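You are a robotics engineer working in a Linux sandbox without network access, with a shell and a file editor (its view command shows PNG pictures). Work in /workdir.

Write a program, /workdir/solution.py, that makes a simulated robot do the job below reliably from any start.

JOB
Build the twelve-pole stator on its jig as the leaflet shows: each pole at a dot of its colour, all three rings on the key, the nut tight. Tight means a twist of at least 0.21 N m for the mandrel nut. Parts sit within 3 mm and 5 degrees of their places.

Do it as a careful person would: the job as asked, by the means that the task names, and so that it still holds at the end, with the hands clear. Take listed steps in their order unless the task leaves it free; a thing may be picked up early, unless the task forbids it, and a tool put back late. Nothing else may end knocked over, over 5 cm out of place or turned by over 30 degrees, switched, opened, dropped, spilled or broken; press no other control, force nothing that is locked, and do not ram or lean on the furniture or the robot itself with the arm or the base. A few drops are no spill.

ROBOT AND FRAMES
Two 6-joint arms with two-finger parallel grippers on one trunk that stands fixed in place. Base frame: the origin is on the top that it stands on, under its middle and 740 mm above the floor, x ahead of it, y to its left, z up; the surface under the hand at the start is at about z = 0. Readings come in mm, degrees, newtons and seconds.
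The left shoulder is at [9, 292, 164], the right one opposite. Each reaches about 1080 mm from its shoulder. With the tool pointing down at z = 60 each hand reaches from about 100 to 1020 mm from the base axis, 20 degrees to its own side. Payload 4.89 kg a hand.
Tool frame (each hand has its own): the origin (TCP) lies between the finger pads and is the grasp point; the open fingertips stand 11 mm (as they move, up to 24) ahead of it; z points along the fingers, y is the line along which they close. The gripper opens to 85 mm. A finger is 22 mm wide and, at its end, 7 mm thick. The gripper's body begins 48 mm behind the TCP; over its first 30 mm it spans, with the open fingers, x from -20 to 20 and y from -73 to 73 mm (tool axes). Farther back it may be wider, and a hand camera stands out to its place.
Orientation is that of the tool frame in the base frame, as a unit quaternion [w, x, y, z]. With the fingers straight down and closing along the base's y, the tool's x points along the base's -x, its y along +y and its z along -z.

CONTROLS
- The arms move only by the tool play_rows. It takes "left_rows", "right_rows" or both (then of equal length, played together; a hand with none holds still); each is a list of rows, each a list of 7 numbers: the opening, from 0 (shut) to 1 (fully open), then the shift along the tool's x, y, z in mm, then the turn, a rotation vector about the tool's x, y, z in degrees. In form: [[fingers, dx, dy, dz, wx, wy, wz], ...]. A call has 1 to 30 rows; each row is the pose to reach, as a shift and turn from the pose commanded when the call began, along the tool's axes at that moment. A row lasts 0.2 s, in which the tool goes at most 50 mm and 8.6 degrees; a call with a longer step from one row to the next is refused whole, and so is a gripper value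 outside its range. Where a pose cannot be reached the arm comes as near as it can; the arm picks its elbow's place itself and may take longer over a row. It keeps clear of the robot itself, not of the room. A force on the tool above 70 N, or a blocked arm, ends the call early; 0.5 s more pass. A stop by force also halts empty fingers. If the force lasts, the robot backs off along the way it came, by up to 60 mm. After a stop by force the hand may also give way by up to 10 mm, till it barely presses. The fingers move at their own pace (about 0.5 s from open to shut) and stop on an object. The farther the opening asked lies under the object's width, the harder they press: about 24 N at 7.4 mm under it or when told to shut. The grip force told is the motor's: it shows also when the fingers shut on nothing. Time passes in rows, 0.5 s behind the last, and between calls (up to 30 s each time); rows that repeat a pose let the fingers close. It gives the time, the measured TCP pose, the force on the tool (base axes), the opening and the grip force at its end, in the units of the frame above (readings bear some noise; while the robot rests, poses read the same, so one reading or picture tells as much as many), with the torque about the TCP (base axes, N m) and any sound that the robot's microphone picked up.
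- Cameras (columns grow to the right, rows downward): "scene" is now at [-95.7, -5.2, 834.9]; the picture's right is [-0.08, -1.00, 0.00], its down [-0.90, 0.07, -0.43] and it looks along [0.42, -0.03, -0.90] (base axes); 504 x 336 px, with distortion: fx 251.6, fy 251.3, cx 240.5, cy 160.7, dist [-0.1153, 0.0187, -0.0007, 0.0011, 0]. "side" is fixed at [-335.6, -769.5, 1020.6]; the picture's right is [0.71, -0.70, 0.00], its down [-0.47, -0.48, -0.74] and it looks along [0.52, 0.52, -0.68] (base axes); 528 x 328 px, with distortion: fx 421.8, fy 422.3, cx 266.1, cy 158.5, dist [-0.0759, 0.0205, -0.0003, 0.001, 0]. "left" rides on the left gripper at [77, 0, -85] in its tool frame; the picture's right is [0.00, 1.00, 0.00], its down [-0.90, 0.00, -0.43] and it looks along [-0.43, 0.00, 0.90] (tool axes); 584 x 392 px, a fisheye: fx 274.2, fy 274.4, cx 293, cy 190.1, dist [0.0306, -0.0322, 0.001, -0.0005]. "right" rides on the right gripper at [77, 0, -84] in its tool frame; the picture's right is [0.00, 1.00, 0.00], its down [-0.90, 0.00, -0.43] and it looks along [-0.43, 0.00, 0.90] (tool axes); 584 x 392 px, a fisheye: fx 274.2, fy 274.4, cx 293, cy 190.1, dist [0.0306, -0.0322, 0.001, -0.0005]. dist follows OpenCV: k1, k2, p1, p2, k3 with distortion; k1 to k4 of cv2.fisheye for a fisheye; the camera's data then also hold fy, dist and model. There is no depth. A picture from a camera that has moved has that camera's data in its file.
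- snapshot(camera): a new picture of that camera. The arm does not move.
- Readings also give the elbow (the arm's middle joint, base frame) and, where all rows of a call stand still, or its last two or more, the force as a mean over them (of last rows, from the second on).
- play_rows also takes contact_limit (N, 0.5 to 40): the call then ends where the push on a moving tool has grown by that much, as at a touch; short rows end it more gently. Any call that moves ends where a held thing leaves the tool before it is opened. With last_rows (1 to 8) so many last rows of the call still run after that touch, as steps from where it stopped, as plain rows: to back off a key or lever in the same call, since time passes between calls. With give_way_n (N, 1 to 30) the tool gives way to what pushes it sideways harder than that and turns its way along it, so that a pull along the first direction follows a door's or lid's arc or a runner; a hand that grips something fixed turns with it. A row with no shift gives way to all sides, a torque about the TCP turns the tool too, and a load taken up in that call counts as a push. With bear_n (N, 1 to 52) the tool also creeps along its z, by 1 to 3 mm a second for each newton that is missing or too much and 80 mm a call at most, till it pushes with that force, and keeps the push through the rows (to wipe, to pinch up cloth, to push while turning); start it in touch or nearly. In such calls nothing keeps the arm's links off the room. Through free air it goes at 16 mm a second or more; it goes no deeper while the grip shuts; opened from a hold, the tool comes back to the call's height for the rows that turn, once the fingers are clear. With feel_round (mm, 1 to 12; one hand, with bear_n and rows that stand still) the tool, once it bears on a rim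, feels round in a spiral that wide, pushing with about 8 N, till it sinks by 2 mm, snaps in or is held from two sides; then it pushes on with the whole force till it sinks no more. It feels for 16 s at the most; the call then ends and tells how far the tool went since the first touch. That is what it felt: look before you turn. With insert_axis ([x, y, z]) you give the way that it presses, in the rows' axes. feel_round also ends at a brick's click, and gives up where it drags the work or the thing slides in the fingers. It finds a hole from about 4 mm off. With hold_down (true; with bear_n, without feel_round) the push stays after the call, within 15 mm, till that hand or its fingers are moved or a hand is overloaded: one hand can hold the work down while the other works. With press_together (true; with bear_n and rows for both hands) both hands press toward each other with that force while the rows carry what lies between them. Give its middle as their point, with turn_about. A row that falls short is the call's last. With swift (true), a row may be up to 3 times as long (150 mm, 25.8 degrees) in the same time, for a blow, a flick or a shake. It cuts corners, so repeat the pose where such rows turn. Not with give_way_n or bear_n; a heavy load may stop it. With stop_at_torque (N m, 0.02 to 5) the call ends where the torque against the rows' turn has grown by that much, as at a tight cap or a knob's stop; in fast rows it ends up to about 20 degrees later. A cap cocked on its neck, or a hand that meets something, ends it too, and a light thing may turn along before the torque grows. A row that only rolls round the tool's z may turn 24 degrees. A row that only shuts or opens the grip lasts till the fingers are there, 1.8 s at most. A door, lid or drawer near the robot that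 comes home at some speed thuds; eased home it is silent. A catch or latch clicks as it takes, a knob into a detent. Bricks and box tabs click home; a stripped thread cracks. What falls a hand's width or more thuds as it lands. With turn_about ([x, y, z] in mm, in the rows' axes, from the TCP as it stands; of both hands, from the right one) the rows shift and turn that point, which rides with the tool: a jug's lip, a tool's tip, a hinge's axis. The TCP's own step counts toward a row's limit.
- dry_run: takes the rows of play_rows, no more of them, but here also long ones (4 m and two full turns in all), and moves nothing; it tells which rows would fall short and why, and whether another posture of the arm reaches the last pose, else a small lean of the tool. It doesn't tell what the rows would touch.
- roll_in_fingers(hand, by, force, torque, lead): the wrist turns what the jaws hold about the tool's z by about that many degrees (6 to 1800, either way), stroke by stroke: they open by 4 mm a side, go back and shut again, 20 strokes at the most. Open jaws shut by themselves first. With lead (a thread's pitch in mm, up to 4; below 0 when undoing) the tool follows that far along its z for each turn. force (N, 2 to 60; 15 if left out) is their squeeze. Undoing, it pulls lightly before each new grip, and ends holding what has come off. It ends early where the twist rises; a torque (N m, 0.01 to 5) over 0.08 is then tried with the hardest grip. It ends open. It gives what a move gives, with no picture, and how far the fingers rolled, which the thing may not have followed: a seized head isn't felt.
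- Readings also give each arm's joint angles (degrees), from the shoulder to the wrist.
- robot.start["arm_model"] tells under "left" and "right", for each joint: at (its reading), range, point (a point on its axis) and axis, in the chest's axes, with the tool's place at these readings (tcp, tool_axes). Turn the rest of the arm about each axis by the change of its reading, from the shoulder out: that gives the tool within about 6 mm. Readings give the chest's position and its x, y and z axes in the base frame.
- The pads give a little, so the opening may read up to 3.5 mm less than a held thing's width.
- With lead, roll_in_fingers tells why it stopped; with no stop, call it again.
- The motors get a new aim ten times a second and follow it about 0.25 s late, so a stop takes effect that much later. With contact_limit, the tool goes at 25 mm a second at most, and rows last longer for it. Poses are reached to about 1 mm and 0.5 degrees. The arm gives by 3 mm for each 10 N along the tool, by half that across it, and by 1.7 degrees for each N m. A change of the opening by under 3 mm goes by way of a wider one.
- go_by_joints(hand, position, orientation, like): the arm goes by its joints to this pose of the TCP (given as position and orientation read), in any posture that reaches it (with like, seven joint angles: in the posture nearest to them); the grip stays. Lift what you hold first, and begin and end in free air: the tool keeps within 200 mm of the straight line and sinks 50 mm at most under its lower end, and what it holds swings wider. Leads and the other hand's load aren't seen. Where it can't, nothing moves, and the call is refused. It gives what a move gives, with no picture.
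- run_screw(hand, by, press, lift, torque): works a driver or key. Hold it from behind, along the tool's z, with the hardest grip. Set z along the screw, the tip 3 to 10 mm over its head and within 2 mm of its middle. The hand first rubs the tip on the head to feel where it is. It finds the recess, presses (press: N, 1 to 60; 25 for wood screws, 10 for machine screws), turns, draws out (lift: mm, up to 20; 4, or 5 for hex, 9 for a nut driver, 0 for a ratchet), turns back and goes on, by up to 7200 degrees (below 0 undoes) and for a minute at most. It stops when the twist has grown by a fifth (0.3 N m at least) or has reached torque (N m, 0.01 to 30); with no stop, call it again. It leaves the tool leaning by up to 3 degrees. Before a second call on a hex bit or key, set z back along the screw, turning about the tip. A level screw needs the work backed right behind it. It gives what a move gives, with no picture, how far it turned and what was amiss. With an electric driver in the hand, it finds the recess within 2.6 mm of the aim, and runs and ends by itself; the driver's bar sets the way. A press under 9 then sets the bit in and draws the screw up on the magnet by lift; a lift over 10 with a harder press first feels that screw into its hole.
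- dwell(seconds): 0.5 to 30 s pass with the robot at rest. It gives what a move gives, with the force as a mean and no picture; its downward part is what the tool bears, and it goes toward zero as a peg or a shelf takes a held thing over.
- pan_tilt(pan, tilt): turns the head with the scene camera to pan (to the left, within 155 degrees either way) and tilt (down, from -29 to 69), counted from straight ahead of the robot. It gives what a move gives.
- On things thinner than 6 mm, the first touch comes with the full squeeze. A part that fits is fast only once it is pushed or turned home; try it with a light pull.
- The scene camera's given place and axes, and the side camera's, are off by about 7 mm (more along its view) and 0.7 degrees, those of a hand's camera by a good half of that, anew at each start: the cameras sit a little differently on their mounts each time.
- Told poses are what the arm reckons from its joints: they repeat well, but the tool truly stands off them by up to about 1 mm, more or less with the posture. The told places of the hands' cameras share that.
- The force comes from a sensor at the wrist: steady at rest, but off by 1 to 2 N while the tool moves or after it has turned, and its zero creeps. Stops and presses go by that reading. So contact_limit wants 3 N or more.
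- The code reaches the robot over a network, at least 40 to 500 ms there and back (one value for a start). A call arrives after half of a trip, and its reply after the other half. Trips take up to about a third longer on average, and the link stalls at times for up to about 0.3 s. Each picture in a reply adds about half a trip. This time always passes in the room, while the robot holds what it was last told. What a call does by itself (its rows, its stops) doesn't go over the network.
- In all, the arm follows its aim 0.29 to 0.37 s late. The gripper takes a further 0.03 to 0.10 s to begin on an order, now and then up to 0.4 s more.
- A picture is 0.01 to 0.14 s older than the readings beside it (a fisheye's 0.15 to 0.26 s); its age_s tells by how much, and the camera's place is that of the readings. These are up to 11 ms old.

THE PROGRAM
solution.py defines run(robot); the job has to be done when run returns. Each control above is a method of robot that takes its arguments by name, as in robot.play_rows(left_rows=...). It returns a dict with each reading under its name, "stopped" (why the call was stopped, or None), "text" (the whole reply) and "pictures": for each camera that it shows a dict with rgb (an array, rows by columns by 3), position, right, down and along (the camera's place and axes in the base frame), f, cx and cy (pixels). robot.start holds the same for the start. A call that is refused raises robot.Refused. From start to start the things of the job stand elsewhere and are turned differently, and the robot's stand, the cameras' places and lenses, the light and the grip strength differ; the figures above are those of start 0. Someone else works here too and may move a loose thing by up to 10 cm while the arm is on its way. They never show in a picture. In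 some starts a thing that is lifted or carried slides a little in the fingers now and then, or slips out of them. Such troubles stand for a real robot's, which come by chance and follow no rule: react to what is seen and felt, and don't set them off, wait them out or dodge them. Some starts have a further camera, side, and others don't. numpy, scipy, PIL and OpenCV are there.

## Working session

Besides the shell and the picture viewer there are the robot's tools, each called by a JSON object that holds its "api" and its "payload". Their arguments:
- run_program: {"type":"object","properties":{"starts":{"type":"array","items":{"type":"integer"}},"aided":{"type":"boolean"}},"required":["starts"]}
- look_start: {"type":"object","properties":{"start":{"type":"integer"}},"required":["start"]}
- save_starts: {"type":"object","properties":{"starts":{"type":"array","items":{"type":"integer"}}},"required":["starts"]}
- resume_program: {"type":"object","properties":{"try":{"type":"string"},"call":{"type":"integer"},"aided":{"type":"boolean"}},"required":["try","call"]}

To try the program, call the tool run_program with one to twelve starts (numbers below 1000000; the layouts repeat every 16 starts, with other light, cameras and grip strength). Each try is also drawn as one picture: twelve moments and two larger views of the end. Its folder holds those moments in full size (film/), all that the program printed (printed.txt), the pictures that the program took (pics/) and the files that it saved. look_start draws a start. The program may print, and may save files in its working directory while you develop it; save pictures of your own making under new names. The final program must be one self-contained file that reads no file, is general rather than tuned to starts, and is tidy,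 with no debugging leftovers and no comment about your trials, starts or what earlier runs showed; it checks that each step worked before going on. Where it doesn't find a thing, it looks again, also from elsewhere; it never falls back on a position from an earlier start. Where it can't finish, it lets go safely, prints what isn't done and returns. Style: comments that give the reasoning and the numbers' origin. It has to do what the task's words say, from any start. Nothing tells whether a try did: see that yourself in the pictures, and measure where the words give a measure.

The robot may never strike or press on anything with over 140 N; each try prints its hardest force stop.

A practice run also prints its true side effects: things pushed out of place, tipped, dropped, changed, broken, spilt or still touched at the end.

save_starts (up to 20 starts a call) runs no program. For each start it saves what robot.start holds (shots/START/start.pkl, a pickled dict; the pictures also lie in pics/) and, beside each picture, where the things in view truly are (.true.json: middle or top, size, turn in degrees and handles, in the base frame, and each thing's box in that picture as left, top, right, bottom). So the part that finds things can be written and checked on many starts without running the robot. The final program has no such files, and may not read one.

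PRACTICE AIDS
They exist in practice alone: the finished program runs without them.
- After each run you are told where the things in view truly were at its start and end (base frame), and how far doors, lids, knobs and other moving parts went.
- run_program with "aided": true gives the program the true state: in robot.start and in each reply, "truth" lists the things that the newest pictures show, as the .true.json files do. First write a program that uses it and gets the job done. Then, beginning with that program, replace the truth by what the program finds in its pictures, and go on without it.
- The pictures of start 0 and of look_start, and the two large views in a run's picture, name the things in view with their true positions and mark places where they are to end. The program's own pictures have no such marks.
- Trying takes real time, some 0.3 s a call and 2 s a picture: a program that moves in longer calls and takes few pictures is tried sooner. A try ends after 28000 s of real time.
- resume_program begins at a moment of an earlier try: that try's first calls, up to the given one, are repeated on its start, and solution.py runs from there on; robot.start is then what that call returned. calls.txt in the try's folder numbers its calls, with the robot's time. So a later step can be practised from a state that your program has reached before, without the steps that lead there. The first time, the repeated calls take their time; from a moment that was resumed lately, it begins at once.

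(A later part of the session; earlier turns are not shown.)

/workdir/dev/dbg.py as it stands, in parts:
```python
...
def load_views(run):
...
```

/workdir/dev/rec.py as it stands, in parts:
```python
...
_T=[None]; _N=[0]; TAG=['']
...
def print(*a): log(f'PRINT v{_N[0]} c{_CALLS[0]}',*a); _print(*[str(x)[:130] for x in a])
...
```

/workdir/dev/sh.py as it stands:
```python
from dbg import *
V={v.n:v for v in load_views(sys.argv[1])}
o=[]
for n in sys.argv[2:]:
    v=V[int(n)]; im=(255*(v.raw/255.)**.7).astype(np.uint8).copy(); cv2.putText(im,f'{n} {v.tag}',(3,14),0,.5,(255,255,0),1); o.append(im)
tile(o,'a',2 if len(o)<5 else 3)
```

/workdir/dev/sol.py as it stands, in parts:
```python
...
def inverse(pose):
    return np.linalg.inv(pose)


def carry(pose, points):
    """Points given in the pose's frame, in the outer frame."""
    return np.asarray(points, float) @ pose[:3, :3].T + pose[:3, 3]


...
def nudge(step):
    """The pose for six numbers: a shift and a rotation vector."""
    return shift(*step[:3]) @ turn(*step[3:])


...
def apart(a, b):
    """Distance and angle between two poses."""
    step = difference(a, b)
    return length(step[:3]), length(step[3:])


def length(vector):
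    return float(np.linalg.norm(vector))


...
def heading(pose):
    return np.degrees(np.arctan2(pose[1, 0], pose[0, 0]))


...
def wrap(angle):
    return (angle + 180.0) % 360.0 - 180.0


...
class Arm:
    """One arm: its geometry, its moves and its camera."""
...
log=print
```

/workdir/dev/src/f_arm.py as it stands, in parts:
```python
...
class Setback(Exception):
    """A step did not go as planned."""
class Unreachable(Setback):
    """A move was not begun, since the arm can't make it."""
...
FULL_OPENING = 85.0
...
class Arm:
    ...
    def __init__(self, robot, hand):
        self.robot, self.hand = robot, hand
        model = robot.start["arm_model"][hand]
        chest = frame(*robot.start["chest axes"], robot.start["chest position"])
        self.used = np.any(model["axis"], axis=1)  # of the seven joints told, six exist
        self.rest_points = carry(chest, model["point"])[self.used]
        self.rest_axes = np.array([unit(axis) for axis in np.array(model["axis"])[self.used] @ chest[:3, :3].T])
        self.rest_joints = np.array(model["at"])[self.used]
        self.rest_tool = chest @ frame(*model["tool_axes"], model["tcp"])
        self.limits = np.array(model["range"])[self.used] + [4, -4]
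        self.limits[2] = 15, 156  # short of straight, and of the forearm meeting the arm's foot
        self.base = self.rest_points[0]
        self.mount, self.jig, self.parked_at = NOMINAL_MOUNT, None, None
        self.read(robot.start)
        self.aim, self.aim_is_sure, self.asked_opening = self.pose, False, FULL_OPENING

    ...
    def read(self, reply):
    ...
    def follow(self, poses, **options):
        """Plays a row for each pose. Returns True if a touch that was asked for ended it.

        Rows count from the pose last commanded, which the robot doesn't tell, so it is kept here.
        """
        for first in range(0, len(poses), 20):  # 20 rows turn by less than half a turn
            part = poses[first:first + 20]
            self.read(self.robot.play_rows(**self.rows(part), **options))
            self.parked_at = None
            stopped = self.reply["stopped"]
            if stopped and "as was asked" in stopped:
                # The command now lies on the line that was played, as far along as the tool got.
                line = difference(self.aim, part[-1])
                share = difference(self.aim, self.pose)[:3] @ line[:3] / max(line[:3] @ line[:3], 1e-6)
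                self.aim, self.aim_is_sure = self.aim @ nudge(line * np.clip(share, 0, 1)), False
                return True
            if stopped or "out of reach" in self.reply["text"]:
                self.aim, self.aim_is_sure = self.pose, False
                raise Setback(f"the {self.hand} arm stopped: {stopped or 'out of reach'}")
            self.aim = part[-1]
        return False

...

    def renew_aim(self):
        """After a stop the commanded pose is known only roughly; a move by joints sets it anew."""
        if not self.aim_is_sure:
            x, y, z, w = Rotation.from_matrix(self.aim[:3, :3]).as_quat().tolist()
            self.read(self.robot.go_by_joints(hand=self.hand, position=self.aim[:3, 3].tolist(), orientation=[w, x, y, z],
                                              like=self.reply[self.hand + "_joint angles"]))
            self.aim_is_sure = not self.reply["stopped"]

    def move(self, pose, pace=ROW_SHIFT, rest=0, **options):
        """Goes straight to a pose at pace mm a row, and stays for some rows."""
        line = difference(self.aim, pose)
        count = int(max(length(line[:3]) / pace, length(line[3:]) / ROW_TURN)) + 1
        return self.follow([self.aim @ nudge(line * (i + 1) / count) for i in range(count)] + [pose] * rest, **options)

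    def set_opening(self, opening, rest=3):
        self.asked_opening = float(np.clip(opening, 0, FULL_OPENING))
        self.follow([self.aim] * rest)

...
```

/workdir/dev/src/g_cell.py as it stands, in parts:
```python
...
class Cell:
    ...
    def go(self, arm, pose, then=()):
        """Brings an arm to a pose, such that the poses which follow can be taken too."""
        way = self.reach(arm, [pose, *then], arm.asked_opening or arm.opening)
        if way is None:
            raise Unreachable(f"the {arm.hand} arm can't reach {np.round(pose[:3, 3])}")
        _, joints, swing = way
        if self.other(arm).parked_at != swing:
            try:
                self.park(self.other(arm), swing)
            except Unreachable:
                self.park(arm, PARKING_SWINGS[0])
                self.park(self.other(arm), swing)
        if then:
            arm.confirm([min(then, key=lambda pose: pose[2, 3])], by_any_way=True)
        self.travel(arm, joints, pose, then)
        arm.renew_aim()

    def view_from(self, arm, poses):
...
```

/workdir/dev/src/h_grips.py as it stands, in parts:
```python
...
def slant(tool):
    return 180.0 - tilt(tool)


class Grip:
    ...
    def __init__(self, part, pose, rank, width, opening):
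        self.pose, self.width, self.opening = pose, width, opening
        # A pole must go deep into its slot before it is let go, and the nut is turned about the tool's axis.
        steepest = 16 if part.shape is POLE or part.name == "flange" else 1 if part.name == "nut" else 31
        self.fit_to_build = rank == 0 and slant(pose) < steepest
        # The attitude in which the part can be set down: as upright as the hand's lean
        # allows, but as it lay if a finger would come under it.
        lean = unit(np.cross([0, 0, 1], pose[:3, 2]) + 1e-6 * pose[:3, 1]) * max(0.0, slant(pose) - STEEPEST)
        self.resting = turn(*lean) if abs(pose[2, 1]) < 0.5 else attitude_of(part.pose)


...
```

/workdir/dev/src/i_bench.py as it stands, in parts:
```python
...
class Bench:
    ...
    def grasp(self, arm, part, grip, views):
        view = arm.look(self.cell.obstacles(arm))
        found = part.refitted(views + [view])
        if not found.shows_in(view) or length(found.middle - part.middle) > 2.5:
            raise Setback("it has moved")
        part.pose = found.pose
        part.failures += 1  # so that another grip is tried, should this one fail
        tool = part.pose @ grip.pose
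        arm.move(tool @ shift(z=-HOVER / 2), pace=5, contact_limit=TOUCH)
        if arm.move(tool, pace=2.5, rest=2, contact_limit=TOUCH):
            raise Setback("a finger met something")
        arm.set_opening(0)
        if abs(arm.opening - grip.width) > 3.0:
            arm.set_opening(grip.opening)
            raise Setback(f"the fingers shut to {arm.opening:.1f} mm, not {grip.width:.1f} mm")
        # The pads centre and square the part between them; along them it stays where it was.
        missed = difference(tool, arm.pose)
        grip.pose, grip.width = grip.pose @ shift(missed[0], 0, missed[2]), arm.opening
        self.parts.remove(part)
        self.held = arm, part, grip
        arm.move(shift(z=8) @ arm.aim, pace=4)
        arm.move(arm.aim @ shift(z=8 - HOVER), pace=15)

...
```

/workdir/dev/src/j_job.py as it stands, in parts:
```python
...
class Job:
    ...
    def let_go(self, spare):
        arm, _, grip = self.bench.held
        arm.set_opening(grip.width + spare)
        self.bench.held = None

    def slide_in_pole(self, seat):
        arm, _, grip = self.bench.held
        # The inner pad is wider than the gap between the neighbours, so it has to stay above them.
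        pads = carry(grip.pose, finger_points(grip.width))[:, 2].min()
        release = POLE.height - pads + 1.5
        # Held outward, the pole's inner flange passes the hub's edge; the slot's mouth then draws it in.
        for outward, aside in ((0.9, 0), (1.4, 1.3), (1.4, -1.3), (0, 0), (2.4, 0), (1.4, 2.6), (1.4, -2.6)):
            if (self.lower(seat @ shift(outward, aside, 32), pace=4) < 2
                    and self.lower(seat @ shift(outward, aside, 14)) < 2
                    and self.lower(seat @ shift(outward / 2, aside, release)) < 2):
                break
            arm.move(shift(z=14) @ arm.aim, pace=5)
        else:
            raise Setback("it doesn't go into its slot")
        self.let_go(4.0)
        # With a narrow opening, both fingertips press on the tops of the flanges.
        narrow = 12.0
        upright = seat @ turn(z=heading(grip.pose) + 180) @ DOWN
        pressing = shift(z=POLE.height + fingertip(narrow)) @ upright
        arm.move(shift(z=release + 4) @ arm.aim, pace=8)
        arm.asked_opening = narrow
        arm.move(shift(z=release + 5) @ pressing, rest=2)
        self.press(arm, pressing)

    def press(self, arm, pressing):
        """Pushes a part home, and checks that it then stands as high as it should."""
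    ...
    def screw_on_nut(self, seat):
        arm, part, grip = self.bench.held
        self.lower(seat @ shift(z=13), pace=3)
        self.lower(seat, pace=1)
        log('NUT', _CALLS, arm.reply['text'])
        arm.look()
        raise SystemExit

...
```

```bash
cd /workdir; for s in 3 7; do echo == $s; grep "PRINT\|trueheld\|lower True\|sight\|placed\|HEARD" runs/012_start$s/log.txt | cut -c1-110 | sed 's/  */ /g; s/placed.*true/ /' | awk '/sight/{printf "%s",$0;next}{print}' ; done; grep -B3 -A3 "fingers shut" runs/012_start3/log.txt | cut -c1-200
```

```text
== 3
 trueheld v25 [ 0.29 -0.08 -0.78] yaw 0 tilt 0 58.1
 sight [-0.02 -0.67 -0.46 -0.44 0.19 -0.04] [1.5 0.55 1. ]   slotted hub [275.0, -30.0, 28.0] y90.0 t0
 trueheld v30 [ 0.77 -0.07 -1.18] yaw 1 tilt 0 20.8
 sight [ 0.15 -0.09 -0.54 0.56 -0.34 -0.93] [1.42 0.53 0.76]   red pole [238.0, -40.0, 31.0] y-165.0 t0
 trueheld v35 [0.22 0.19 1. ] yaw 0 tilt 0 20.8
 sight [ 1.28 -0.79 -0.67 0.29 -0.09 -1.06] [1.25 0.54 0.89]   red pole [314.0, -20.0, 31.0] y14.0 t0
PRINT v40 c206 red: the fingers shut to 32.1 mm, not 20.6 mm
 trueheld v43 [-0.86 -0.78 0.09] yaw 0 tilt 0 20.8
 sight [ 0.1 1.09 -0.31 0.49 0.13 0.14] [0.89 0.46 0.88]   red pole [264.0, 8.0, 31.0] y105.0 t0
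PRINT v49 c253 red: it is not where it was
 trueheld v52 [-0.13 0.27 -1.25] yaw 0 tilt 0 20.8
 sight [ 0.04 0.15 -0.69 0.79 -0.01 -0.07] [1.37 0.56 0.91]   red pole [285.0, -68.0, 31.0] y-75.0 t0
 trueheld v57 [ 0.55 0. -0.22] yaw 0 tilt 0 20.8
 sight [-0.52 0.11 -0.71 -0.1 0.9 0.16] [1.36 0.49 0.88]   yellow pole [248.0, -3.0, 31.0] y136.0 t0
 trueheld v62 [ 0.64 -0.36 -0.1 ] yaw 0 tilt 0 20.8
 sight [-0.02 -0.31 -0.59 -0.31 0.14 -1.11] [1.33 0.5 0.87]   yellow pole [248.0, -57.0, 31.0] y-135.0 t0
 trueheld v67 [ 0.55 0.07 -0.32] yaw -1 tilt 0 20.8
 sight [ 0.02 0.67 -0.57 -0.16 0.7 0.04] [1.41 0.51 0.95]   yellow pole [303.0, -57.0, 31.0] y-45.0 t0
 trueheld v72 [-0.03 0.55 0.9 ] yaw 0 tilt 0 20.8
 sight [-0.47 -0.12 -0.02 -0.24 -0.03 -1.77] [0.98 0.37 0.76]   yellow pole [303.0, -2.0, 31.0] y45.0 t0
 trueheld v77 [ 0.66 0.15 -0.27] yaw 0 tilt 0 20.8
 sight [-0.28 0.46 0.5 -0.44 0.14 -2.07] [0.81 0.43 0.42]   blue pole [238.0, -20.0, 31.0] y165.0 t0
 trueheld v82 [-0.55 -0.24 0.67] yaw 1 tilt 0 20.8
 sight [-0.46 -0.15 0.06 -0.37 0.84 -0.08] [1.26 0.52 0.81]   blue pole [312.0, -40.0, 31.0] y-15.0 t0
 trueheld v87 [-0.4 -0.06 -0.15] yaw 0 tilt 0 20.8
 sight [ 0.26 -0.54 -0.22 0.06 0.3 -0.67] [1.06 0.55 0.82]   blue pole [264.0, -68.0, 31.0] y-106.0 t0
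 trueheld v92 [-0.22 0.3 0.2 ] yaw 0 tilt 0 20.8
 sight [0.43 0.29 0.12 0.28 0.32 1.25] [1.38 0.53 0.88]   blue pole [285.0, 8.0, 31.0] y76.0 t0
 trueheld v97 [-0.88 0.27 0.63] yaw 0 tilt 0 34.0
 lower True 36.4 [-0.13 -0.09 1.91 0. 0.11 0.27] [0. 0. 0.8] 34.0
 sight [ 0.1 -0.61 0.29 0.17 0.27 0. ] [0.66 0.55 1. ]   locking flange [275.0, -30.0, 47.0] y90.0 t0
 trueheld v102 [-0.26 0.34 0.51] yaw 0 tilt 0 54.0
 lower True 53.2 [ 0.36 0.06 1.91 -0.11 -0.11 -0.03] [-0.1 -0.2 0.9] 54.0
 sight [ 0.01 -0.12 -0.25 0.16 0.38 -0.29] [1.41 0.71 1.02]   star ring [275.0, -30.0, 60.0] y90.0 t0
 trueheld v107 [ 0.21 -0.31 0.6 ] yaw 0 tilt 0 56.7
 sight [-0.5 0.02 0.29 0.03 -0.04 -0.33] [1. 0.6 0.53]   terminal ring [275.0, -30.0, 73.0] y90.0 t0
 trueheld v112 [ 0.71 0.42 27.67] yaw 0 tilt 0 30.5
 lower True 72.2 [-0.03 0.38 6.22 0.09 0.07 -0.03] [-0.5 0.2 -0.3] 29.7
== 7
 trueheld v25 [-0.34 -0.07 -0.08] yaw 0 tilt 0 58.0
 sight [ 0.13 0.04 -0.12 0.05 -0.36 -0.09] [1.63 0.52 1. ]   slotted hub [275.0, -30.0, 28.0] y90.0 t0
 trueheld v30 [ 0.54 -0.08 -0.33] yaw 0 tilt 0 20.8
 sight [-0.17 0.32 -0.02 0.64 0.34 -0.35] [1.39 0.61 0.94]   red pole [312.0, -20.0, 31.0] y15.0 t0
 trueheld v35 [-0.7 -0.3 -0.34] yaw 0 tilt 0 20.8
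 sight [ 0. 1.96 -0.04 0.52 -0.02 5.5 ] [1.44 0.56 0.78]   red pole [238.0, -41.0, 31.0] y-160.0 t0
 trueheld v40 [ 0.09 0.2 -0.11] yaw 0 tilt 0 20.8
 sight [ 0.3 -0.48 -0.75 0.77 -0.05 -0.69] [1.32 0.55 0.91]   red pole [284.0, -68.0, 31.0] y-75.0 t0
 trueheld v45 [ 0.99 -0.15 -0.83] yaw 0 tilt 0 20.8
 sight [ 0.24 0.62 -0.15 0.24 0.32 3.5 ] [0.88 0.46 0.83]   red pole [264.0, 8.0, 31.0] y108.0 t0
 trueheld v50 [ 0.2 0.02 -0.24] yaw 0 tilt 0 20.8
 sight [ 0.51 -0.66 0.14 -0.72 0.29 -0.92] [1.23 0.57 0.89]   yellow pole [247.0, -58.0, 31.0] y-135.0 t0
 trueheld v55 [ 0.05 0.44 -0.23] yaw 0 tilt 0 20.8
 sight [-0.24 0.58 -0.56 -0.51 0.41 1.16] [1.5 0.59 0.89]   yellow pole [247.0, -3.0, 31.0] y137.0 t0
PRINT v61 c340 yellow: it is not where it was
 trueheld v64 [ 0.02 -0.2 -0.54] yaw 0 tilt 0 20.8
 sight [-0.06 -0.16 0.27 -0.37 0.22 0.24] [1.45 0.6 0.9 ]   yellow pole [303.0, -2.0, 31.0] y45.0 t0
 trueheld v69 [ 0.2 -0.09 0.29] yaw 0 tilt 0 20.8
 sight [-0.11 -0.02 -0.11 -0.28 0.28 -0.25] [1.28 0.53 0.97]   yellow pole [303.0, -57.0, 31.0] y-45.0 t0
 trueheld v74 [-0.49 0.62 -0.5 ] yaw 0 tilt 0 20.8
 sight [-0.15 1.26 -0.25 -0.03 -0.09 9.4 ] [0.89 0.5 0.77]   blue pole [237.0, -21.0, 31.0] y171.0 t0
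 trueheld v79 [-0.6 -0.41 0.18] yaw 0 tilt 0 20.8
 sight [ 0.13 0.79 -0.23 0.75 0.18 -0.08] [1.18 0.6 0.88]   blue pole [265.0, -68.0, 31.0] y-105.0 t0
 trueheld v84 [-0.27 -0.28 0.05] yaw 0 tilt 0 20.8
 sight [-0.55 -0.91 0.19 -0.22 0.77 -3.59] [1.29 0.56 0.86]   blue pole [313.0, -41.0, 31.0] y-19.0 t0
 trueheld v89 [0.95 0.16 0. ] yaw 0 tilt 1 20.8
 sight [ 0.47 -0.16 0.21 -0.04 0.23 -0.13] [1.06 0.57 0.86]   blue pole [285.0, 8.0, 31.0] y74.0 t0
 trueheld v94 [-0.04 0.48 -0.07] yaw 1 tilt 0 33.5
 lower True 36.3 [ 0.04 -0.13 1.81 0.08 -0.08 0.07] [ 0.2 -0.2 0.9] 33.5
 sight [ 0.32 -0.16 0.04 -0.34 -0.21 -0. ] [1.39 0.78 1. ]   locking flange [275.0, -30.0, 47.0] y91.0 t0
 trueheld v99 [-0.24 -0.05 0.46] yaw 0 tilt 0 54.0
 lower True 53.3 [ 0.08 -0.21 2.04 0.21 -0.14 -0.11] [ 0.5 -0.8 0.7] 54.0
 sight [ 0.34 -0.23 -0.29 0.01 -0.17 -0.11] [1.55 0.73 1.02]   star ring [275.0, -30.0, 60.0] y90.0 t0
 trueheld v104 [ 0.18 -0.13 0.31] yaw 0 tilt 0 56.8
 lower True 62.3 [ 0.38 -0.37 1.99 0.17 -0.19 -0.03] [ 0.1 -0.4 0.5] 56.8
 sight [ 0.3 -0.19 -0.24 0.08 -0.27 -0.57] [0.61 0.49 0.59]   terminal ring [275.0, -30.0, 73.0] y90.0 t0
 trueheld v109 [-0.17 0.12 27.85] yaw 0 tilt 0 30.0
 lower True 72.3 [0.1 0.29 8.87 0.04 0.11 0.14] [0. 0.1 0.2] 30.0
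  sight [ 1.28 -0.79 -0.67  0.29 -0.09 -1.06] [1.25 0.54 0.89]
  placed [313.39 -19.67  31.41] 15 true red pole [314.0, -20.0, 31.0] y14.0 t0
INSPECT v39 c198 cpu146 right red [155.21 210.16  20.4 ] -144 0 true red pole [155.0, 211.0, 21.0] y-144.0 t0
PRINT v40 c206 red: the fingers shut to 32.1 mm, not 20.6 mm
INSPECT v42 c215 cpu151 right red [132.19 110.34  20.69] 97 0 true red pole [132.0, 110.0, 21.0] y97.0 t0
  grasp c226 [ 0.    0.22 57.21] slant 0 0 20.8 31.6 True
held [-1.82 -0.24  2.12 -0.2   0.06 -0.53] [1.61 0.63 0.71]
```

```bash
cd /workdir/dev
cat > nut0.py <<'E'

def short(r): return ' | '.join(l for l in r['text'].split('\n') if not l.startswith(('chest','head',OTHER,HAND+'_elbow')))
def run(robot):
    global HAND,OTHER
    HAND='left' if robot.start['left_position'][2]<200 else 'right'; OTHER='right' if HAND=='left' else 'left'
    arm=Arm(robot,HAND) if 'arm_model' in robot.start else None
    log(short(robot.start), arm is not None)
    for i in range(4):
        r=robot.roll_in_fingers(hand=HAND,by=900,lead=1.25,torque=0.3); log(short(r))
        if 'twist' in r['text'] and 'tight' in r['text']: break
E
cat sol.py rec.py nut0.py > ../solution.py; python3 sh.py 012_start3 38 39 112 113; tail -3 ../runs/012_start7/calls.txt
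```

```text
674 1271.9 s play_rows
675 1274.0 s play_rows
676 1274.4 s snapshot
```

View /workdir/pics/a.png

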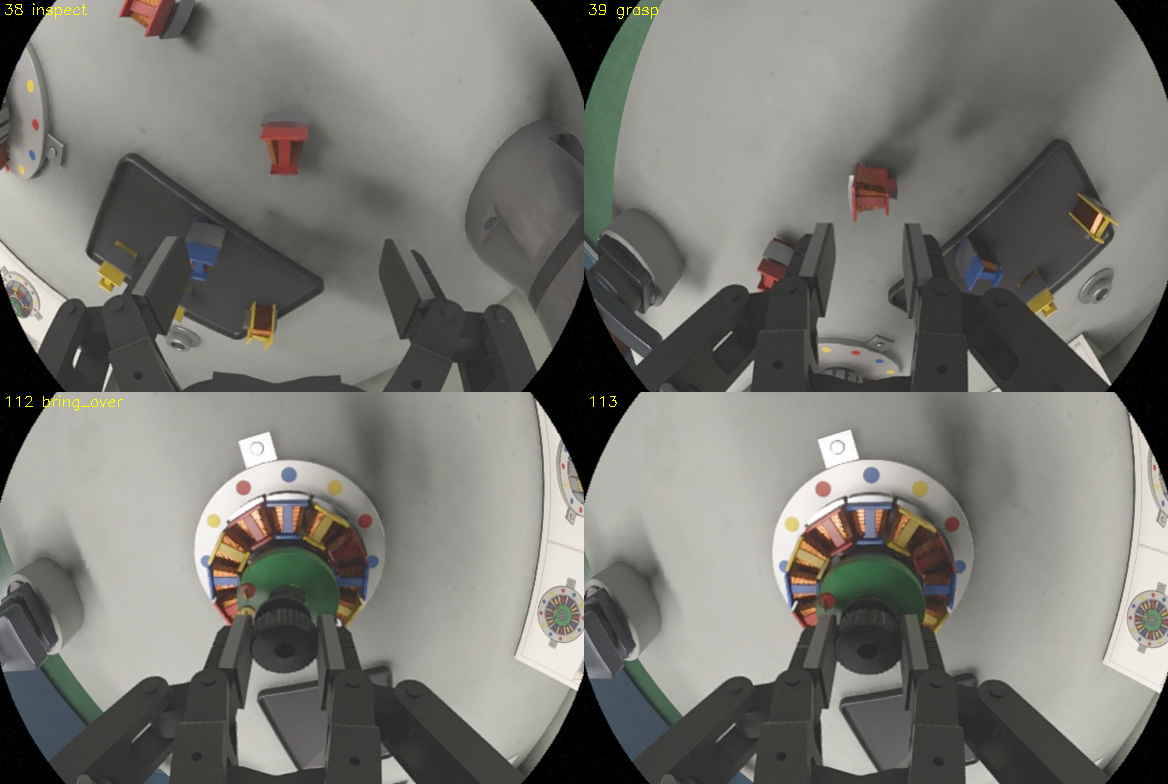

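{"api": "resume_program", "payload": {"try": "012_start7", "call": 675, "aided": true}}

```text
start 7: the program ran to its end; ended at 1447 s after 4 calls; force stops 0; side effects: none; picture: runs/013_start7/film.png
truly, at the start (base frame, mm): slotted hub middle [481.0, 298.0, 10.0], turned 85.0 degrees; red pole middle [329.0, -288.0, 25.0], turned -72.0 degrees; yellow pole middle [371.0, 363.0, 21.0], turned 121.0 degrees; blue pole middle [55.0, 175.0, 21.0], turned -149.0 degrees; red pole middle [268.0, -201.0, 25.0], turned 164.0 degrees; yellow pole middle [324.0, 120.0, 25.0], turned -115.0 degrees; blue pole middle [235.0, -321.0, 25.0], turned 164.0 degrees; red pole middle [135.0, 83.0, 21.0], turned 99.0 degrees; yellow pole middle [311.0, 216.0, 25.0], turned 46.0 degrees; blue pole middle [315.0, -355.0, 25.0], turned 135.0 degrees; red pole middle [245.0, 375.0, 21.0], turned 37.0 degrees; yellow pole middle [255.0, -243.0, 25.0], turned -123.0 degrees; blue pole middle [361.0, -204.0, 25.0], turned -158.0 degrees; locking flange middle [406.0, -16.0, 9.0], turned -78.0 degrees; star ring middle [462.0, -131.0, 5.0], turned 41.0 degrees; terminal ring middle [458.0, -249.0, 9.0], turned -68.0 degrees
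truly, at the end (base frame, mm): slotted hub middle [275.0, -30.0, 28.0], turned 91.0 degrees; red pole middle [285.0, -68.0, 31.0], turned -77.0 degrees; yellow pole middle [302.0, -2.0, 31.0], turned 45.0 degrees; blue pole middle [313.0, -40.0, 31.0], turned -18.0 degrees; red pole middle [237.0, -41.0, 31.0], turned -162.0 degrees; yellow pole middle [247.0, -58.0, 31.0], turned -135.0 degrees; blue pole middle [237.0, -21.0, 31.0], turned 171.0 degrees; red pole middle [264.0, 7.0, 31.0], turned 108.0 degrees; yellow pole middle [247.0, -3.0, 31.0], turned 137.0 degrees; blue pole middle [285.0, 8.0, 31.0], turned 74.0 degrees; red pole middle [313.0, -20.0, 31.0], turned 14.0 degrees; yellow pole middle [303.0, -57.0, 31.0], turned -45.0 degrees; blue pole middle [265.0, -68.0, 31.0], turned -105.0 degrees; locking flange middle [275.0, -30.0, 47.0], turned 91.0 degrees; star ring middle [275.0, -30.0, 59.0], turned 90.0 degrees; terminal ring middle [275.0, -30.0, 73.0], turned 90.0 degrees
```

```bash
cd /workdir; cat runs/013_start7/log.txt; grep -A40 "NUT" runs/012_start7/log.txt | grep stopped
```

```text
t: 1274.0 | right_position: [279.9, -34.6, 115.0] | right_orientation: [0.001, 0.382, 0.924, 0.0] | right_wrist_force: [0.0, 0.1, 0.2] | right_moment: [-0.05, 0.0, 0.02] | right_width: 30.0 | right_grasp_force: 24.7 | right_joint angles: [42.7, 0.9, 0.0, 125.4, 126.3, 90.1, 87.6] | right joints allow a turn about the tool's z of: [80.0, -260.0] | stopped in row 6 (right hand): the force on the tool changed by as much as was asked; the commanded pose now lies on the row's line, as far along as the tool got True
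t: 1335.5 | right_position: [274.4, -29.7, 111.4] | right_orientation: [0.006, 0.383, 0.924, 0.002] | right_wrist_force: [0.7, 0.0, 0.2] | right_mean force: [0.7, 0.16, 0.05] | right_moment: [0.01, 0.1, -0.02] | right_width: 45.2 | right_grasp_force: 0.1 | right_joint angles: [44.0, 1.4, 0.0, 125.7, 127.6, 90.6, 89.2] | fingers rolled: 900.0 | strokes: 6
t: 1397.5 | right_position: [275.1, -30.1, 107.1] | right_orientation: [0.005, 0.381, 0.925, -0.007] | right_wrist_force: [0.7, 0.1, 0.0] | right_mean force: [0.72, 0.12, -0.01] | right_moment: [-0.01, 0.11, 0.01] | right_width: 45.2 | right_grasp_force: 0.1 | right_joint angles: [44.1, 2.3, 0.0, 125.2, 127.0, 90.9, 89.0] | fingers rolled: 900.0 | strokes: 6
t: 1434.8 | right_position: [275.3, -29.7, 104.9] | right_orientation: [0.007, 0.136, 0.991, -0.01] | right_wrist_force: [-1.0, -0.1, 1.1] | right_mean force: [-0.79, -0.28, 1.05] | right_moment: [0.03, -0.12, 0.02] | right_width: 45.2 | right_grasp_force: 0.0 | right_joint angles: [44.3, 2.6, 0.0, 125.3, 127.5, 91.3, 59.9] | fingers rolled: 378.0 | strokes: 4 | stopped: the twist at the wrist rose to the torque asked for
t: 1446.8 | right_position: [276.4, -30.6, 104.9] | right_orientation: [0.006, 0.18, 0.984, -0.006] | right_wrist_force: [-0.6, 0.3, 0.0] | right_mean force: [-0.64, 0.34, -0.22] | right_moment: [-0.05, -0.07, 0.0] | right_width: 44.4 | right_grasp_force: 0.1 | right_joint angles: [44.0, 2.4, 0.0, 125.7, 128.0, 91.0, 64.8] | fingers rolled: 0.0 | strokes: 2 | stopped: the twist at the wrist rose to the torque asked for
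stopped in row 6 (right hand): the force on the tool changed by as much as was asked; the commanded pose now lies on the row's line, as far along as the tool got
```

```bash
cd /workdir; grep -A4 "PRINT v49" runs/012_start3/log.txt | cut -c1-200; sed -n 198,208p runs/012_start3/calls.txt | tr '\n' ';'; cd dev; python3 - <<'E'
from dbg import *
V={v.n:v for v in load_views('012_start3')}
for n in (38,39,40,41,45):
    print(n,V[n].tool[:3,3],[(t['centre'],t['yaw'],t['tilt']) for t in V[n].truth if t['name']=='red pole' and t['centre'][1]>50])
E
```

```text
PRINT v49 c253 red: it is not where it was
INSPECT v51 c259 cpu161 right red [200.43 232.53  20.32] -151 0 true red pole [201.0, 234.0, 21.0] y-150.0 t0
  grasp c268 [ 0.    0.01 57.25] slant 0 0 20.8 31.6 True
held [-0.44 -0.32  0.68  0.44  0.35  0.19] [1.06 0.54 0.8 ]
  trueheld v52 [-0.13  0.27 -1.25] yaw 0 tilt 0 20.8
198 323.1 s snapshot;199 326.3 s dry_run;200 326.4 s dry_run;201 331.1 s play_rows;202 331.2 s snapshot;203 333.0 s play_rows;204 335.9 s play_rows;205 337.4 s play_rows;206 338.8 s play_rows;207 340.3 s play_rows;208 340.8 s dry_run;38 [175.9 226.4  93.2] [([132.0, 110.0, 21.0], 97.0, 0), ([155.0, 211.0, 21.0], -144.0, 0)]
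39 [154.7 210.1  98.6] [([132.0, 110.0, 21.0], 97.0, 0), ([155.0, 211.0, 21.0], -144.0, 0)]
40 [115.4 131.8  93.8] [([132.0, 110.0, 21.0], 97.0, 0), ([201.0, 234.0, 21.0], -150.0, 0)]
41 [152.9 126.3  93.3] [([132.0, 110.0, 21.0], 97.0, 0), ([201.0, 234.0, 21.0], -150.0, 0)]
45 [138.8 231.6  93.3] [([201.0, 234.0, 21.0], -150.0, 0)]
```

```bash
cd /workdir/dev; cat > x0.py <<'E'

def short(r): return ' | '.join(l for l in r['text'].split('\n') if not l.startswith(('chest','head','left','right_elbow','right_j','right j')))
def red(r): return [(t['centre'],t['yaw'],t['tilt']) for t in r.get('truth',[]) if t['name']=='red pole' and t['centre'][1]>150]
def run(robot):
    log(short(robot.start),red(robot.start))
    r=robot.snapshot(camera='right'); log(red(r))
    for i in range(2):
        r=robot.play_rows(right_rows=[[0,0,0,0,0,0,0]]*3); log(short(r),red(r))
E
cat sol.py rec.py x0.py > ../solution.py
```

```text
(no output)
```

{"api": "resume_program", "payload": {"try": "012_start3", "call": 205, "aided": true}}

```text
start 3: the program ran to its end; ended at 340 s after 3 calls; force stops 0; side effects: none; picture: runs/014_start3/film.png
truly, at the start (base frame, mm): slotted hub middle [385.0, -37.0, 10.0], turned 43.0 degrees; red pole middle [307.0, -265.0, 25.0], turned 180.0 degrees; yellow pole middle [316.0, 296.0, 25.0], turned 105.0 degrees; blue pole middle [256.0, 211.0, 25.0], turned -157.0 degrees; red pole middle [157.0, -153.0, 21.0], turned 38.0 degrees; yellow pole middle [338.0, 153.0, 25.0], turned 175.0 degrees; blue pole middle [107.0, -249.0, 21.0], turned -154.0 degrees; red pole middle [132.0, 110.0, 21.0], turned 97.0 degrees; yellow pole middle [344.0, 215.0, 25.0], turned 175.0 degrees; blue pole middle [342.0, -439.0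, 21.0], turned -156.0 degrees; red pole middle [155.0, 211.0, 21.0], turned -144.0 degrees; yellow pole middle [75.0, -181.0, 21.0], turned 148.0 degrees; blue pole middle [281.0, -181.0, 25.0], turned 2.0 degrees; locking flange middle [458.0, 257.0, 9.0], turned 71.0 degrees; star ring middle [434.0, -195.0, 5.0], turned 61.0 degrees; terminal ring middle [414.0, -299.0, 9.0], turned 107.0 degrees
truly, at the end (base frame, mm): slotted hub middle [275.0, -30.0, 28.0], turned 89.0 degrees; red pole middle [236.0, -40.0, 35.0], turned -166.0 degrees; yellow pole middle [316.0, 296.0, 25.0], turned 105.0 degrees; blue pole middle [256.0, 211.0, 25.0], turned -157.0 degrees; red pole middle [314.0, -20.0, 31.0], turned 14.0 degrees; yellow pole middle [338.0, 153.0, 25.0], turned 175.0 degrees; blue pole middle [107.0, -249.0, 21.0], turned -154.0 degrees; red pole middle [132.0, 110.0, 21.0], turned 97.0 degrees; yellow pole middle [344.0, 215.0, 25.0], turned 175.0 degrees; blue pole middle [342.0, -439.0, 21.0], turned -156.0 degrees; red pole middle [201.0, 234.0, 21.0], turned -150.0 degrees; yellow pole middle [75.0, -181.0, 21.0], turned 148.0 degrees; blue pole middle [281.0, -181.0, 25.0], turned 2.0 degrees; locking flange middle [458.0, 257.0, 9.0], turned 71.0 degrees; star ring middle [434.0, -195.0, 5.0], turned 61.0 degrees; terminal ring middle [414.0, -299.0, 9.0], turned 107.0 degrees
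```

```bash
cd /workdir; cat runs/014_start3/log.txt
```

```text
t: 337.4 | right_position: [154.9, 209.5, 57.1] | right_orientation: [-0.002, 0.457, 0.889, 0.001] | right_wrist_force: [-0.1, 0.3, 0.5] | right_mean force: [0.1, 0.19, 0.23] | right_moment: [-0.05, -0.01, 0.02] | right_width: 0.0 | right_grasp_force: 32.6 [([201.0, 234.0, 21.0], -150.0, 0)]
[([201.0, 234.0, 21.0], -150.0, 0)]
t: 338.7 | right_position: [154.9, 209.5, 57.1] | right_orientation: [-0.002, 0.457, 0.889, 0.001] | right_wrist_force: [0.1, 0.4, 0.5] | right_mean force: [0.03, 0.21, 0.24] | right_moment: [-0.06, 0.02, 0.02] | right_width: 0.0 | right_grasp_force: 33.0 [([201.0, 234.0, 21.0], -150.0, 0)]
t: 340.0 | right_position: [154.9, 209.5, 57.1] | right_orientation: [-0.002, 0.457, 0.889, 0.001] | right_wrist_force: [0.1, 0.2, 0.2] | right_mean force: [0.02, 0.28, 0.22] | right_moment: [-0.04, 0.03, 0.02] | right_width: 0.0 | right_grasp_force: 33.3 [([201.0, 234.0, 21.0], -150.0, 0)]
```

```bash
cd /workdir/dev; python3 - <<'E'
p='src/f_arm.py'; s=open(p).read()
old=s[s.index("    def renew_aim(self):"):s.index("    def move(self, pose, pace")]
new='''    def renew_aim(self):
        """The commanded pose drifts from the one kept here, by a little at each stop. A move by joints sets it anew."""
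        x, y, z, w = Rotation.from_matrix(self.aim[:3, :3]).as_quat().tolist()
        try:
            self.read(self.robot.go_by_joints(hand=self.hand, position=self.aim[:3, 3].tolist(), orientation=[w, x, y, z],
                                              like=self.reply[self.hand + "_joint angles"]))
        except self.robot.Refused as refusal:
            raise Unreachable(str(refusal)) from None

'''
s=s.replace(old,new)
s=s.replace("self.aim, self.aim_is_sure, self.asked_opening = self.pose, False, FULL_OPENING","self.aim, self.asked_opening = self.pose, FULL_OPENING")
s=s.replace("self.aim, self.aim_is_sure = self.aim @ nudge(line * np.clip(share, 0, 1)), False","self.aim = self.aim @ nudge(line * np.clip(share, 0, 1))")
s=s.replace("self.aim, self.aim_is_sure = self.pose, False","self.aim = self.pose")
open(p,'w').write(s)
p='src/g_cell.py'; s=open(p).read()
s=s.replace("        arm.renew_aim()\n","        if then or apart(arm.aim, arm.pose)[0] > 3:\n            arm.renew_aim()\n")
open(p,'w').write(s)
p='src/i_bench.py'; s=open(p).read()
s=s.replace('''        if abs(arm.opening - grip.width) > 3.0:
            arm.set_opening(grip.opening)
            raise Setback(f"the fingers shut to {arm.opening:.1f} mm, not {grip.width:.1f} mm")''','''        if abs(arm.opening - grip.width) > 3.0:
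            arm.set_opening(grip.opening)
            raise Setback("the fingers missed it")''')
open(p,'w').write(s)
p='src/h_grips.py'; s=open(p).read()
s=s.replace("self.fit_to_build = rank == 0 and slant(pose) < steepest","self.fit_to_build = rank == 0 and slant(pose) < steepest and abs(carry(inverse(pose), [0, 0, part.shape.height])[0]) < 6")
open(p,'w').write(s)
p='src/j_job.py'; s=open(p).read()
s=s.replace("((0.9, 0), (1.4, 1.3), (1.4, -1.3), (0, 0), (2.4, 0), (1.4, 2.6), (1.4, -2.6))","((0.7, 0), (0.7, 1.2), (0.7, -1.2), (1.7, 0), (-0.3, 0), (1.2, 2.4), (1.2, -2.4))")
s=s.replace("        self.let_go(4.0)\n        # With","        tr('before',seat); self.let_go(4.0); tr('released',seat)\n        # With")
s=s.replace("        self.press(arm, pressing)\n","        tr('lifted',seat); self.press(arm, pressing); tr('pressed',seat)\n")
open(p,'w').write(s)
open('rec.py','a').write('''
def tr(tag,seat):
    if not _T[0]: return
    m=carry(seat,[-1.18,0,20.7]); t=min(_T[0],key=lambda t:length(t['centre']-m))
    log('  tr',tag,(seat[:3,:3].T@(t['centre']-m)).round(1),'yaw',round(wrap(t['yaw']-heading(seat))),'tilt',t['tilt'])
''')
E
sed -i 's/^        self.lower(seat, pace=1)$/        self.lower(seat, pace=1)/' src/j_job.py; sh mk.sh
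```

```text
(no output)
```

{"api": "run_program", "payload": {"starts": [1,12], "aided": true}}

```text
start 1: the program ran to its end; ended at 1425 s after 747 calls; force stops 0; side effects: sg nut is still touched; picture: runs/015_start1/film.png
truly, at the start (base frame, mm): slotted hub middle [378.0, 34.0, 10.0], turned 32.0 degrees; red pole middle [333.0, -302.0, 25.0], turned -178.0 degrees; yellow pole middle [350.0, 270.0, 25.0], turned 174.0 degrees; blue pole middle [276.0, 215.0, 25.0], turned 174.0 degrees; red pole middle [213.0, -95.0, 22.0], turned 64.0 degrees; yellow pole middle [174.0, -13.0, 21.0], turned 109.0 degrees; blue pole middle [175.0, -253.0, 21.0], turned 129.0 degrees; red pole middle [131.0, 154.0, 21.0], turned -151.0 degrees; yellow pole middle [367.0, 211.0, 25.0], turned 114.0 degrees; blue pole middle [353.0, -341.0, 25.0], turned -87.0 degrees; red pole middle [53.0, 104.0, 21.0], turned -125.0 degrees; yellow pole middle [286.0, -295.0, 25.0], turned 88.0 degrees; blue pole middle [346.0, -218.0, 25.0], turned -123.0 degrees; locking flange middle [459.0, 190.0, 9.0], turned -11.0 degrees; star ring middle [374.0, -77.0, 5.0], turned 84.0 degrees; terminal ring middle [458.0, -195.0, 9.0], turned -126.0 degrees
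truly, at the end (base frame, mm): slotted hub middle [275.0, -30.0, 28.0], turned 90.0 degrees; red pole middle [313.0, -20.0, 31.0], turned 16.0 degrees; yellow pole middle [303.0, -2.0, 31.0], turned 45.0 degrees; blue pole middle [238.0, -20.0, 31.0], turned 164.0 degrees; red pole middle [265.0, 8.0, 31.0], turned 106.0 degrees; yellow pole middle [247.0, -2.0, 31.0], turned 135.0 degrees; blue pole middle [285.0, 8.0, 31.0], turned 77.0 degrees; red pole middle [237.0, -40.0, 31.0], turned -166.0 degrees; yellow pole middle [248.0, -57.0, 31.0], turned -136.0 degrees; blue pole middle [313.0, -40.0, 31.0], turned -15.0 degrees; red pole middle [285.0, -68.0, 31.0], turned -76.0 degrees; yellow pole middle [303.0, -58.0, 31.0], turned -45.0 degrees; blue pole middle [265.0, -68.0, 31.0], turned -105.0 degrees; locking flange middle [275.0, -30.0, 47.0], turned 91.0 degrees; star ring middle [275.0, -30.0, 60.0], turned 90.0 degrees; terminal ring middle [275.0, -30.0, 73.0], turned 90.0 degrees
hub: it jams 7.2 mm above its seat
blue: it is not where it was

start 12: the program ran to its end; ended at 1248 s after 767 calls; force stops 0; side effects: sg nut is still touched; picture: runs/015_start12/film.png
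truly, at the start (base frame, mm): slotted hub middle [399.0, 46.0, 10.0], turned 90.0 degrees; red pole middle [301.0, -283.0, 25.0], turned 86.0 degrees; yellow pole middle [291.0, 271.0, 25.0], turned -148.0 degrees; blue pole middle [135.0, 204.0, 21.0], turned 6.0 degrees; red pole middle [152.0, -69.0, 21.0], turned -85.0 degrees; yellow pole middle [322.0, 50.0, 21.0], turned 19.0 degrees; blue pole middle [239.0, -327.0, 25.0], turned 180.0 degrees; red pole middle [120.0, 45.0, 21.0], turned -168.0 degrees; yellow pole middle [258.0, 177.0, 25.0], turned 154.0 degrees; blue pole middle [307.0, -327.0, 25.0], turned 180.0 degrees; red pole middle [157.0, 252.0, 21.0], turned 165.0 degrees; yellow pole middle [221.0, -231.0, 25.0], turned 47.0 degrees; blue pole middle [372.0, -179.0, 21.0], turned 111.0 degrees; locking flange middle [428.0, 185.0, 9.0], turned 177.0 degrees; star ring middle [389.0, -78.0, 5.0], turned -130.0 degrees; terminal ring middle [453.0, -225.0, 9.0], turned -130.0 degrees
truly, at the end (base frame, mm): slotted hub middle [275.0, -30.0, 28.0], turned 90.0 degrees; red pole middle [265.0, 8.0, 31.0], turned 104.0 degrees; yellow pole middle [247.0, -57.0, 31.0], turned -137.0 degrees; blue pole middle [313.0, -40.0, 31.0], turned -15.0 degrees; red pole middle [285.0, -68.0, 31.0], turned -77.0 degrees; yellow pole middle [303.0, -2.0, 31.0], turned 45.0 degrees; blue pole middle [265.0, -68.0, 31.0], turned -105.0 degrees; red pole middle [237.0, -40.0, 31.0], turned -166.0 degrees; yellow pole middle [248.0, -3.0, 31.0], turned 135.0 degrees; blue pole middle [237.0, -20.0, 31.0], turned 165.0 degrees; red pole middle [313.0, -20.0, 31.0], turned 15.0 degrees; yellow pole middle [303.0, -58.0, 31.0], turned -45.0 degrees; blue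 pole middle [285.0, 8.0, 31.0], turned 76.0 degrees; locking flange middle [275.0, -30.0, 47.0], turned 90.0 degrees; star ring middle [275.0, -30.0, 60.0], turned 90.0 degrees; terminal ring middle [275.0, -30.0, 73.0], turned 91.0 degrees
hub: it jams 5.2 mm above its seat
nut: the right arm stopped: stopped in row 13 (right hand): the held thing left the tool; the commanded pose is now the measured o
```

```bash
cd /workdir; for s in 1 12; do echo == $s; grep "PRINT\|  tr \|lower True\|HEARD" runs/015_start$s/log.txt | cut -c1-110 | sed 's/  */ /g; s/ tr [a-z]*//; s/tilt /t/' | awk '/yaw/{n++; printf "%s%s",$0,(n%4?" |":"\n");next}{print}' ; grep trueheld runs/015_start$s/log.txt | sed 's/[][]/ /g' | awk '$3*$3>2||$5*$5>4||$9>1'; done
```

```text
== 1
 lower True 22.4 [-0.46 0.39 3.35 0.06 0.1 -0.37] [ 0.3 -0.6 -2.4] 58.1
 lower True 16.4 [-0.45 0.42 9.25 -0.1 0.06 -0.37] [-0.3 0.5 -2.2] 58.1
PRINT v26 c109 hub: it jams 7.2 mm above its seat
 [ 0.2 0.1 10.6] yaw 0 t1 | [-0.7 0.3 -0.4] yaw 1 t0 | [-0.7 0.3 -0.4] yaw 1 t0 | [-0.7 0.3 -0.4] yaw 1 t0
 [ 0.1 -0.3 10.5] yaw 0 t0 | [ 1.1 -0.6 -0.5] yaw -1 t0 | [ 1.1 -0.6 -0.5] yaw -1 t0 | [ 1.1 -0.6 -0.5] yaw -1 t0
 [ 0.2 -0.5 10.5] yaw 0 t0 | [-0.8 -0.3 -0.5] yaw 0 t0 | [-0.8 -0.3 -0.5] yaw 0 t0 | [-0.8 -0.3 -0.5] yaw 0 t0
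 lower True 24.8 [ 0.42 -0.38 5.35 0.07 -0.09 0.13] [0.3 0.1 0.3] 20.8
 [-0.4 1.8 10.5] yaw 0 t0 | [ 0.6 1.5 -0.5] yaw 0 t0 | [ 0.6 1.5 -0.5] yaw 0 t0 | [ 0.6 1.5 -0.5] yaw 0 t0
 [ 0.8 0.7 11.6] yaw 0 t0 | [ 0.8 0.7 -0.4] yaw 0 t0 | [ 0.8 0.7 -0.4] yaw 0 t0 | [ 0.8 0.7 -0.4] yaw 0 t0
 [ 1.7 0.2 10.6] yaw 0 t0 | [ 0.3 0.2 -0.4] yaw -1 t0 | [ 0.3 0.2 -0.4] yaw -1 t0 | [ 0.3 0.2 -0.4] yaw -1 t0
 [ 1.1 -0.5 10.6] yaw 0 t0 | [ 0.4 0.2 -0.4] yaw 0 t0 | [ 0.4 0.2 -0.4] yaw 0 t0 | [ 1.1 -0.5 -0.4] yaw 0 t0
 [-0.3 0.8 10.5] yaw 0 t0 | [ 1.1 0.8 -0.5] yaw 0 t0 | [ 1.1 0.8 -0.5] yaw 0 t0 | [ 1.1 0.8 -0.5] yaw 0 t0
 [ 0.2 -0. 10.5] yaw 0 t0 | [ 0.2 -0. -0.5] yaw 0 t0 | [ 0.2 -0. -0.5] yaw 0 t0 | [ 0.2 -0. -0.5] yaw 0 t0
 [ 0.5 -0.4 10.5] yaw 0 t0 | [ 0.5 -0.4 -0.5] yaw 0 t0 | [ 0.5 -0.4 -0.5] yaw 0 t0 | [ 0.5 -0.4 -0.5] yaw 0 t0
 [ 0.3 0.3 10.6] yaw 0 t0 | [0.3 0.3 0.6] yaw 1 t4 | [0.3 0.3 0.6] yaw 1 t4 | [ 0.3 0.3 -0.4] yaw 1 t0
PRINT v90 c573 blue: it is not where it was
 [0.3 0.5 7.5] yaw 0 t0 | [-0.7 0.3 -0.5] yaw 0 t0 | [-0.7 0.3 -0.5] yaw 0 t0 | [ 0.3 0.5 -0.5] yaw 0 t0
 lower True 72.5 [-0.13 0.33 6.92 -0.04 0.16 0.07] [ 0.9 -0.3 -2.7] 29.2
  trueheld v25  -0.52 -0.38  8.48  yaw -1 tilt 0 58.1
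  trueheld v93  0.05 0.28 2.81  yaw 0 tilt 0 20.8
  trueheld v113   0.4   0.25 28.21  yaw 0 tilt 0 29.2
== 12
 lower True 22.1 [ 0.25 -0.39 1.23 -0.14 -0.21 0.06] [0.36 1.64 1.02] 57.9
 lower True 16.1 [ 0.35 -0.39 7.23 -0.14 -0.21 0.06] [ 0. -0.3 -2.6] 57.9
PRINT v26 c109 hub: it jams 5.2 mm above its seat
 lower True 16.1 [ 0.16 0.24 1.76 0.11 -0.03 0.15] [-0.24 0.17 2.04] 57.9
 [ 1.3 -0.9 10.9] yaw 0 t0 | [ 1.3 -0.9 -0.1] yaw 0 t0 | [ 1.3 -0.9 -0.1] yaw 0 t0 | [ 1.3 -0.9 -0.1] yaw 0 t0
 [ 1.1 -0.3 10.8] yaw 0 t0 | [ 1.1 -0.3 -0.2] yaw 0 t0 | [ 1.1 -0.3 -0.2] yaw 0 t0 | [ 1.1 -0.3 -0.2] yaw 0 t0
 [ 0.2 0.4 10.9] yaw 0 t0 | [ 0.2 0.4 -0.1] yaw 0 t0 | [ 0.2 0.4 -0.1] yaw 0 t0 | [ 0.2 0.4 -0.1] yaw 0 t0
 [ 0.6 -0.1 9.8] yaw 0 t0 | [ 0.6 -0.1 -0.2] yaw 0 t0 | [ 0.6 -0.1 -0.2] yaw 0 t0 | [ 0.6 -0.1 -0.2] yaw 0 t0
 [ 0.9 0.2 10.8] yaw 0 t0 | [ 0.9 0.2 -0.2] yaw 0 t0 | [ 0.9 0.2 -0.2] yaw 0 t0 | [ 0.9 0.2 -0.2] yaw 0 t0
 [ 1.1 0.8 10.9] yaw 0 t0 | [ 0.4 1.5 -0.1] yaw 0 t0 | [ 0.4 1.5 -0.1] yaw 0 t0 | [ 0.4 1.5 -0.1] yaw 0 t0
 [1.2 0.6 9.9] yaw 0 t0 | [ 1.2 -0.8 -0.1] yaw -2 t0 | [ 1.2 -0.8 -0.1] yaw -2 t0 | [ 1.2 -0.8 -0.1] yaw -2 t0
 [ 1.1 -1. 11.9] yaw 0 t0 | [ 1.1 -1. -0.1] yaw 0 t0 | [ 1.1 -1. -0.1] yaw 0 t0 | [ 1.1 -1. -0.1] yaw 0 t0
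 [ 0. 0.6 10.9] yaw 0 t0 | [ 0. 0.6 -0.1] yaw 1 t0 | [ 0. 0.6 -0.1] yaw 1 t0 | [ 0. 0.6 -0.1] yaw 1 t0
 [ 0.5 0. 10.8] yaw 0 t0 | [ 0.5 0. -0.2] yaw 0 t0 | [ 0.5 0. -0.2] yaw 0 t0 | [ 0.5 0. -0.2] yaw 0 t0
 [1.1 0.2 9.8] yaw 0 t0 | [ 1.1 0.2 -0.2] yaw 0 t0 | [ 1.1 0.2 -0.2] yaw 0 t0 | [ 1.1 0.2 -0.2] yaw 0 t0
 [ 1.6 -0.3 10.9] yaw 0 t0 | [ 1.6 -0.3 -0.1] yaw 0 t0 | [ 1.6 -0.3 -0.1] yaw 0 t0 | [ 1.6 -0.3 -0.1] yaw 0 t0
 lower True 36.1 [-0. 0.51 1.94 -0.11 -0.11 0.17] [-0.95 1.65 4.27] 33.9
 lower True 53.2 [-0.19 0.1 1.94 -0.11 0.23 -0.13] [-0.95 -0.87 4.47] 54.1
 HEARD 733 heard: thud
PRINT v112 c733 nut: the right arm stopped: stopped in row 13 (right hand): the held thing left the tool; the 
 lower True 72.2 [ 0.25 0.17 8.68 -0.04 -0.11 0.18] [-0.3 0. -0.1] 29.1
  trueheld v25  -0.8  -0.02  5.54  yaw 2 tilt 0 57.9
  trueheld v117   0.06 -0.42 27.87  yaw 1 tilt 0 29.1
```

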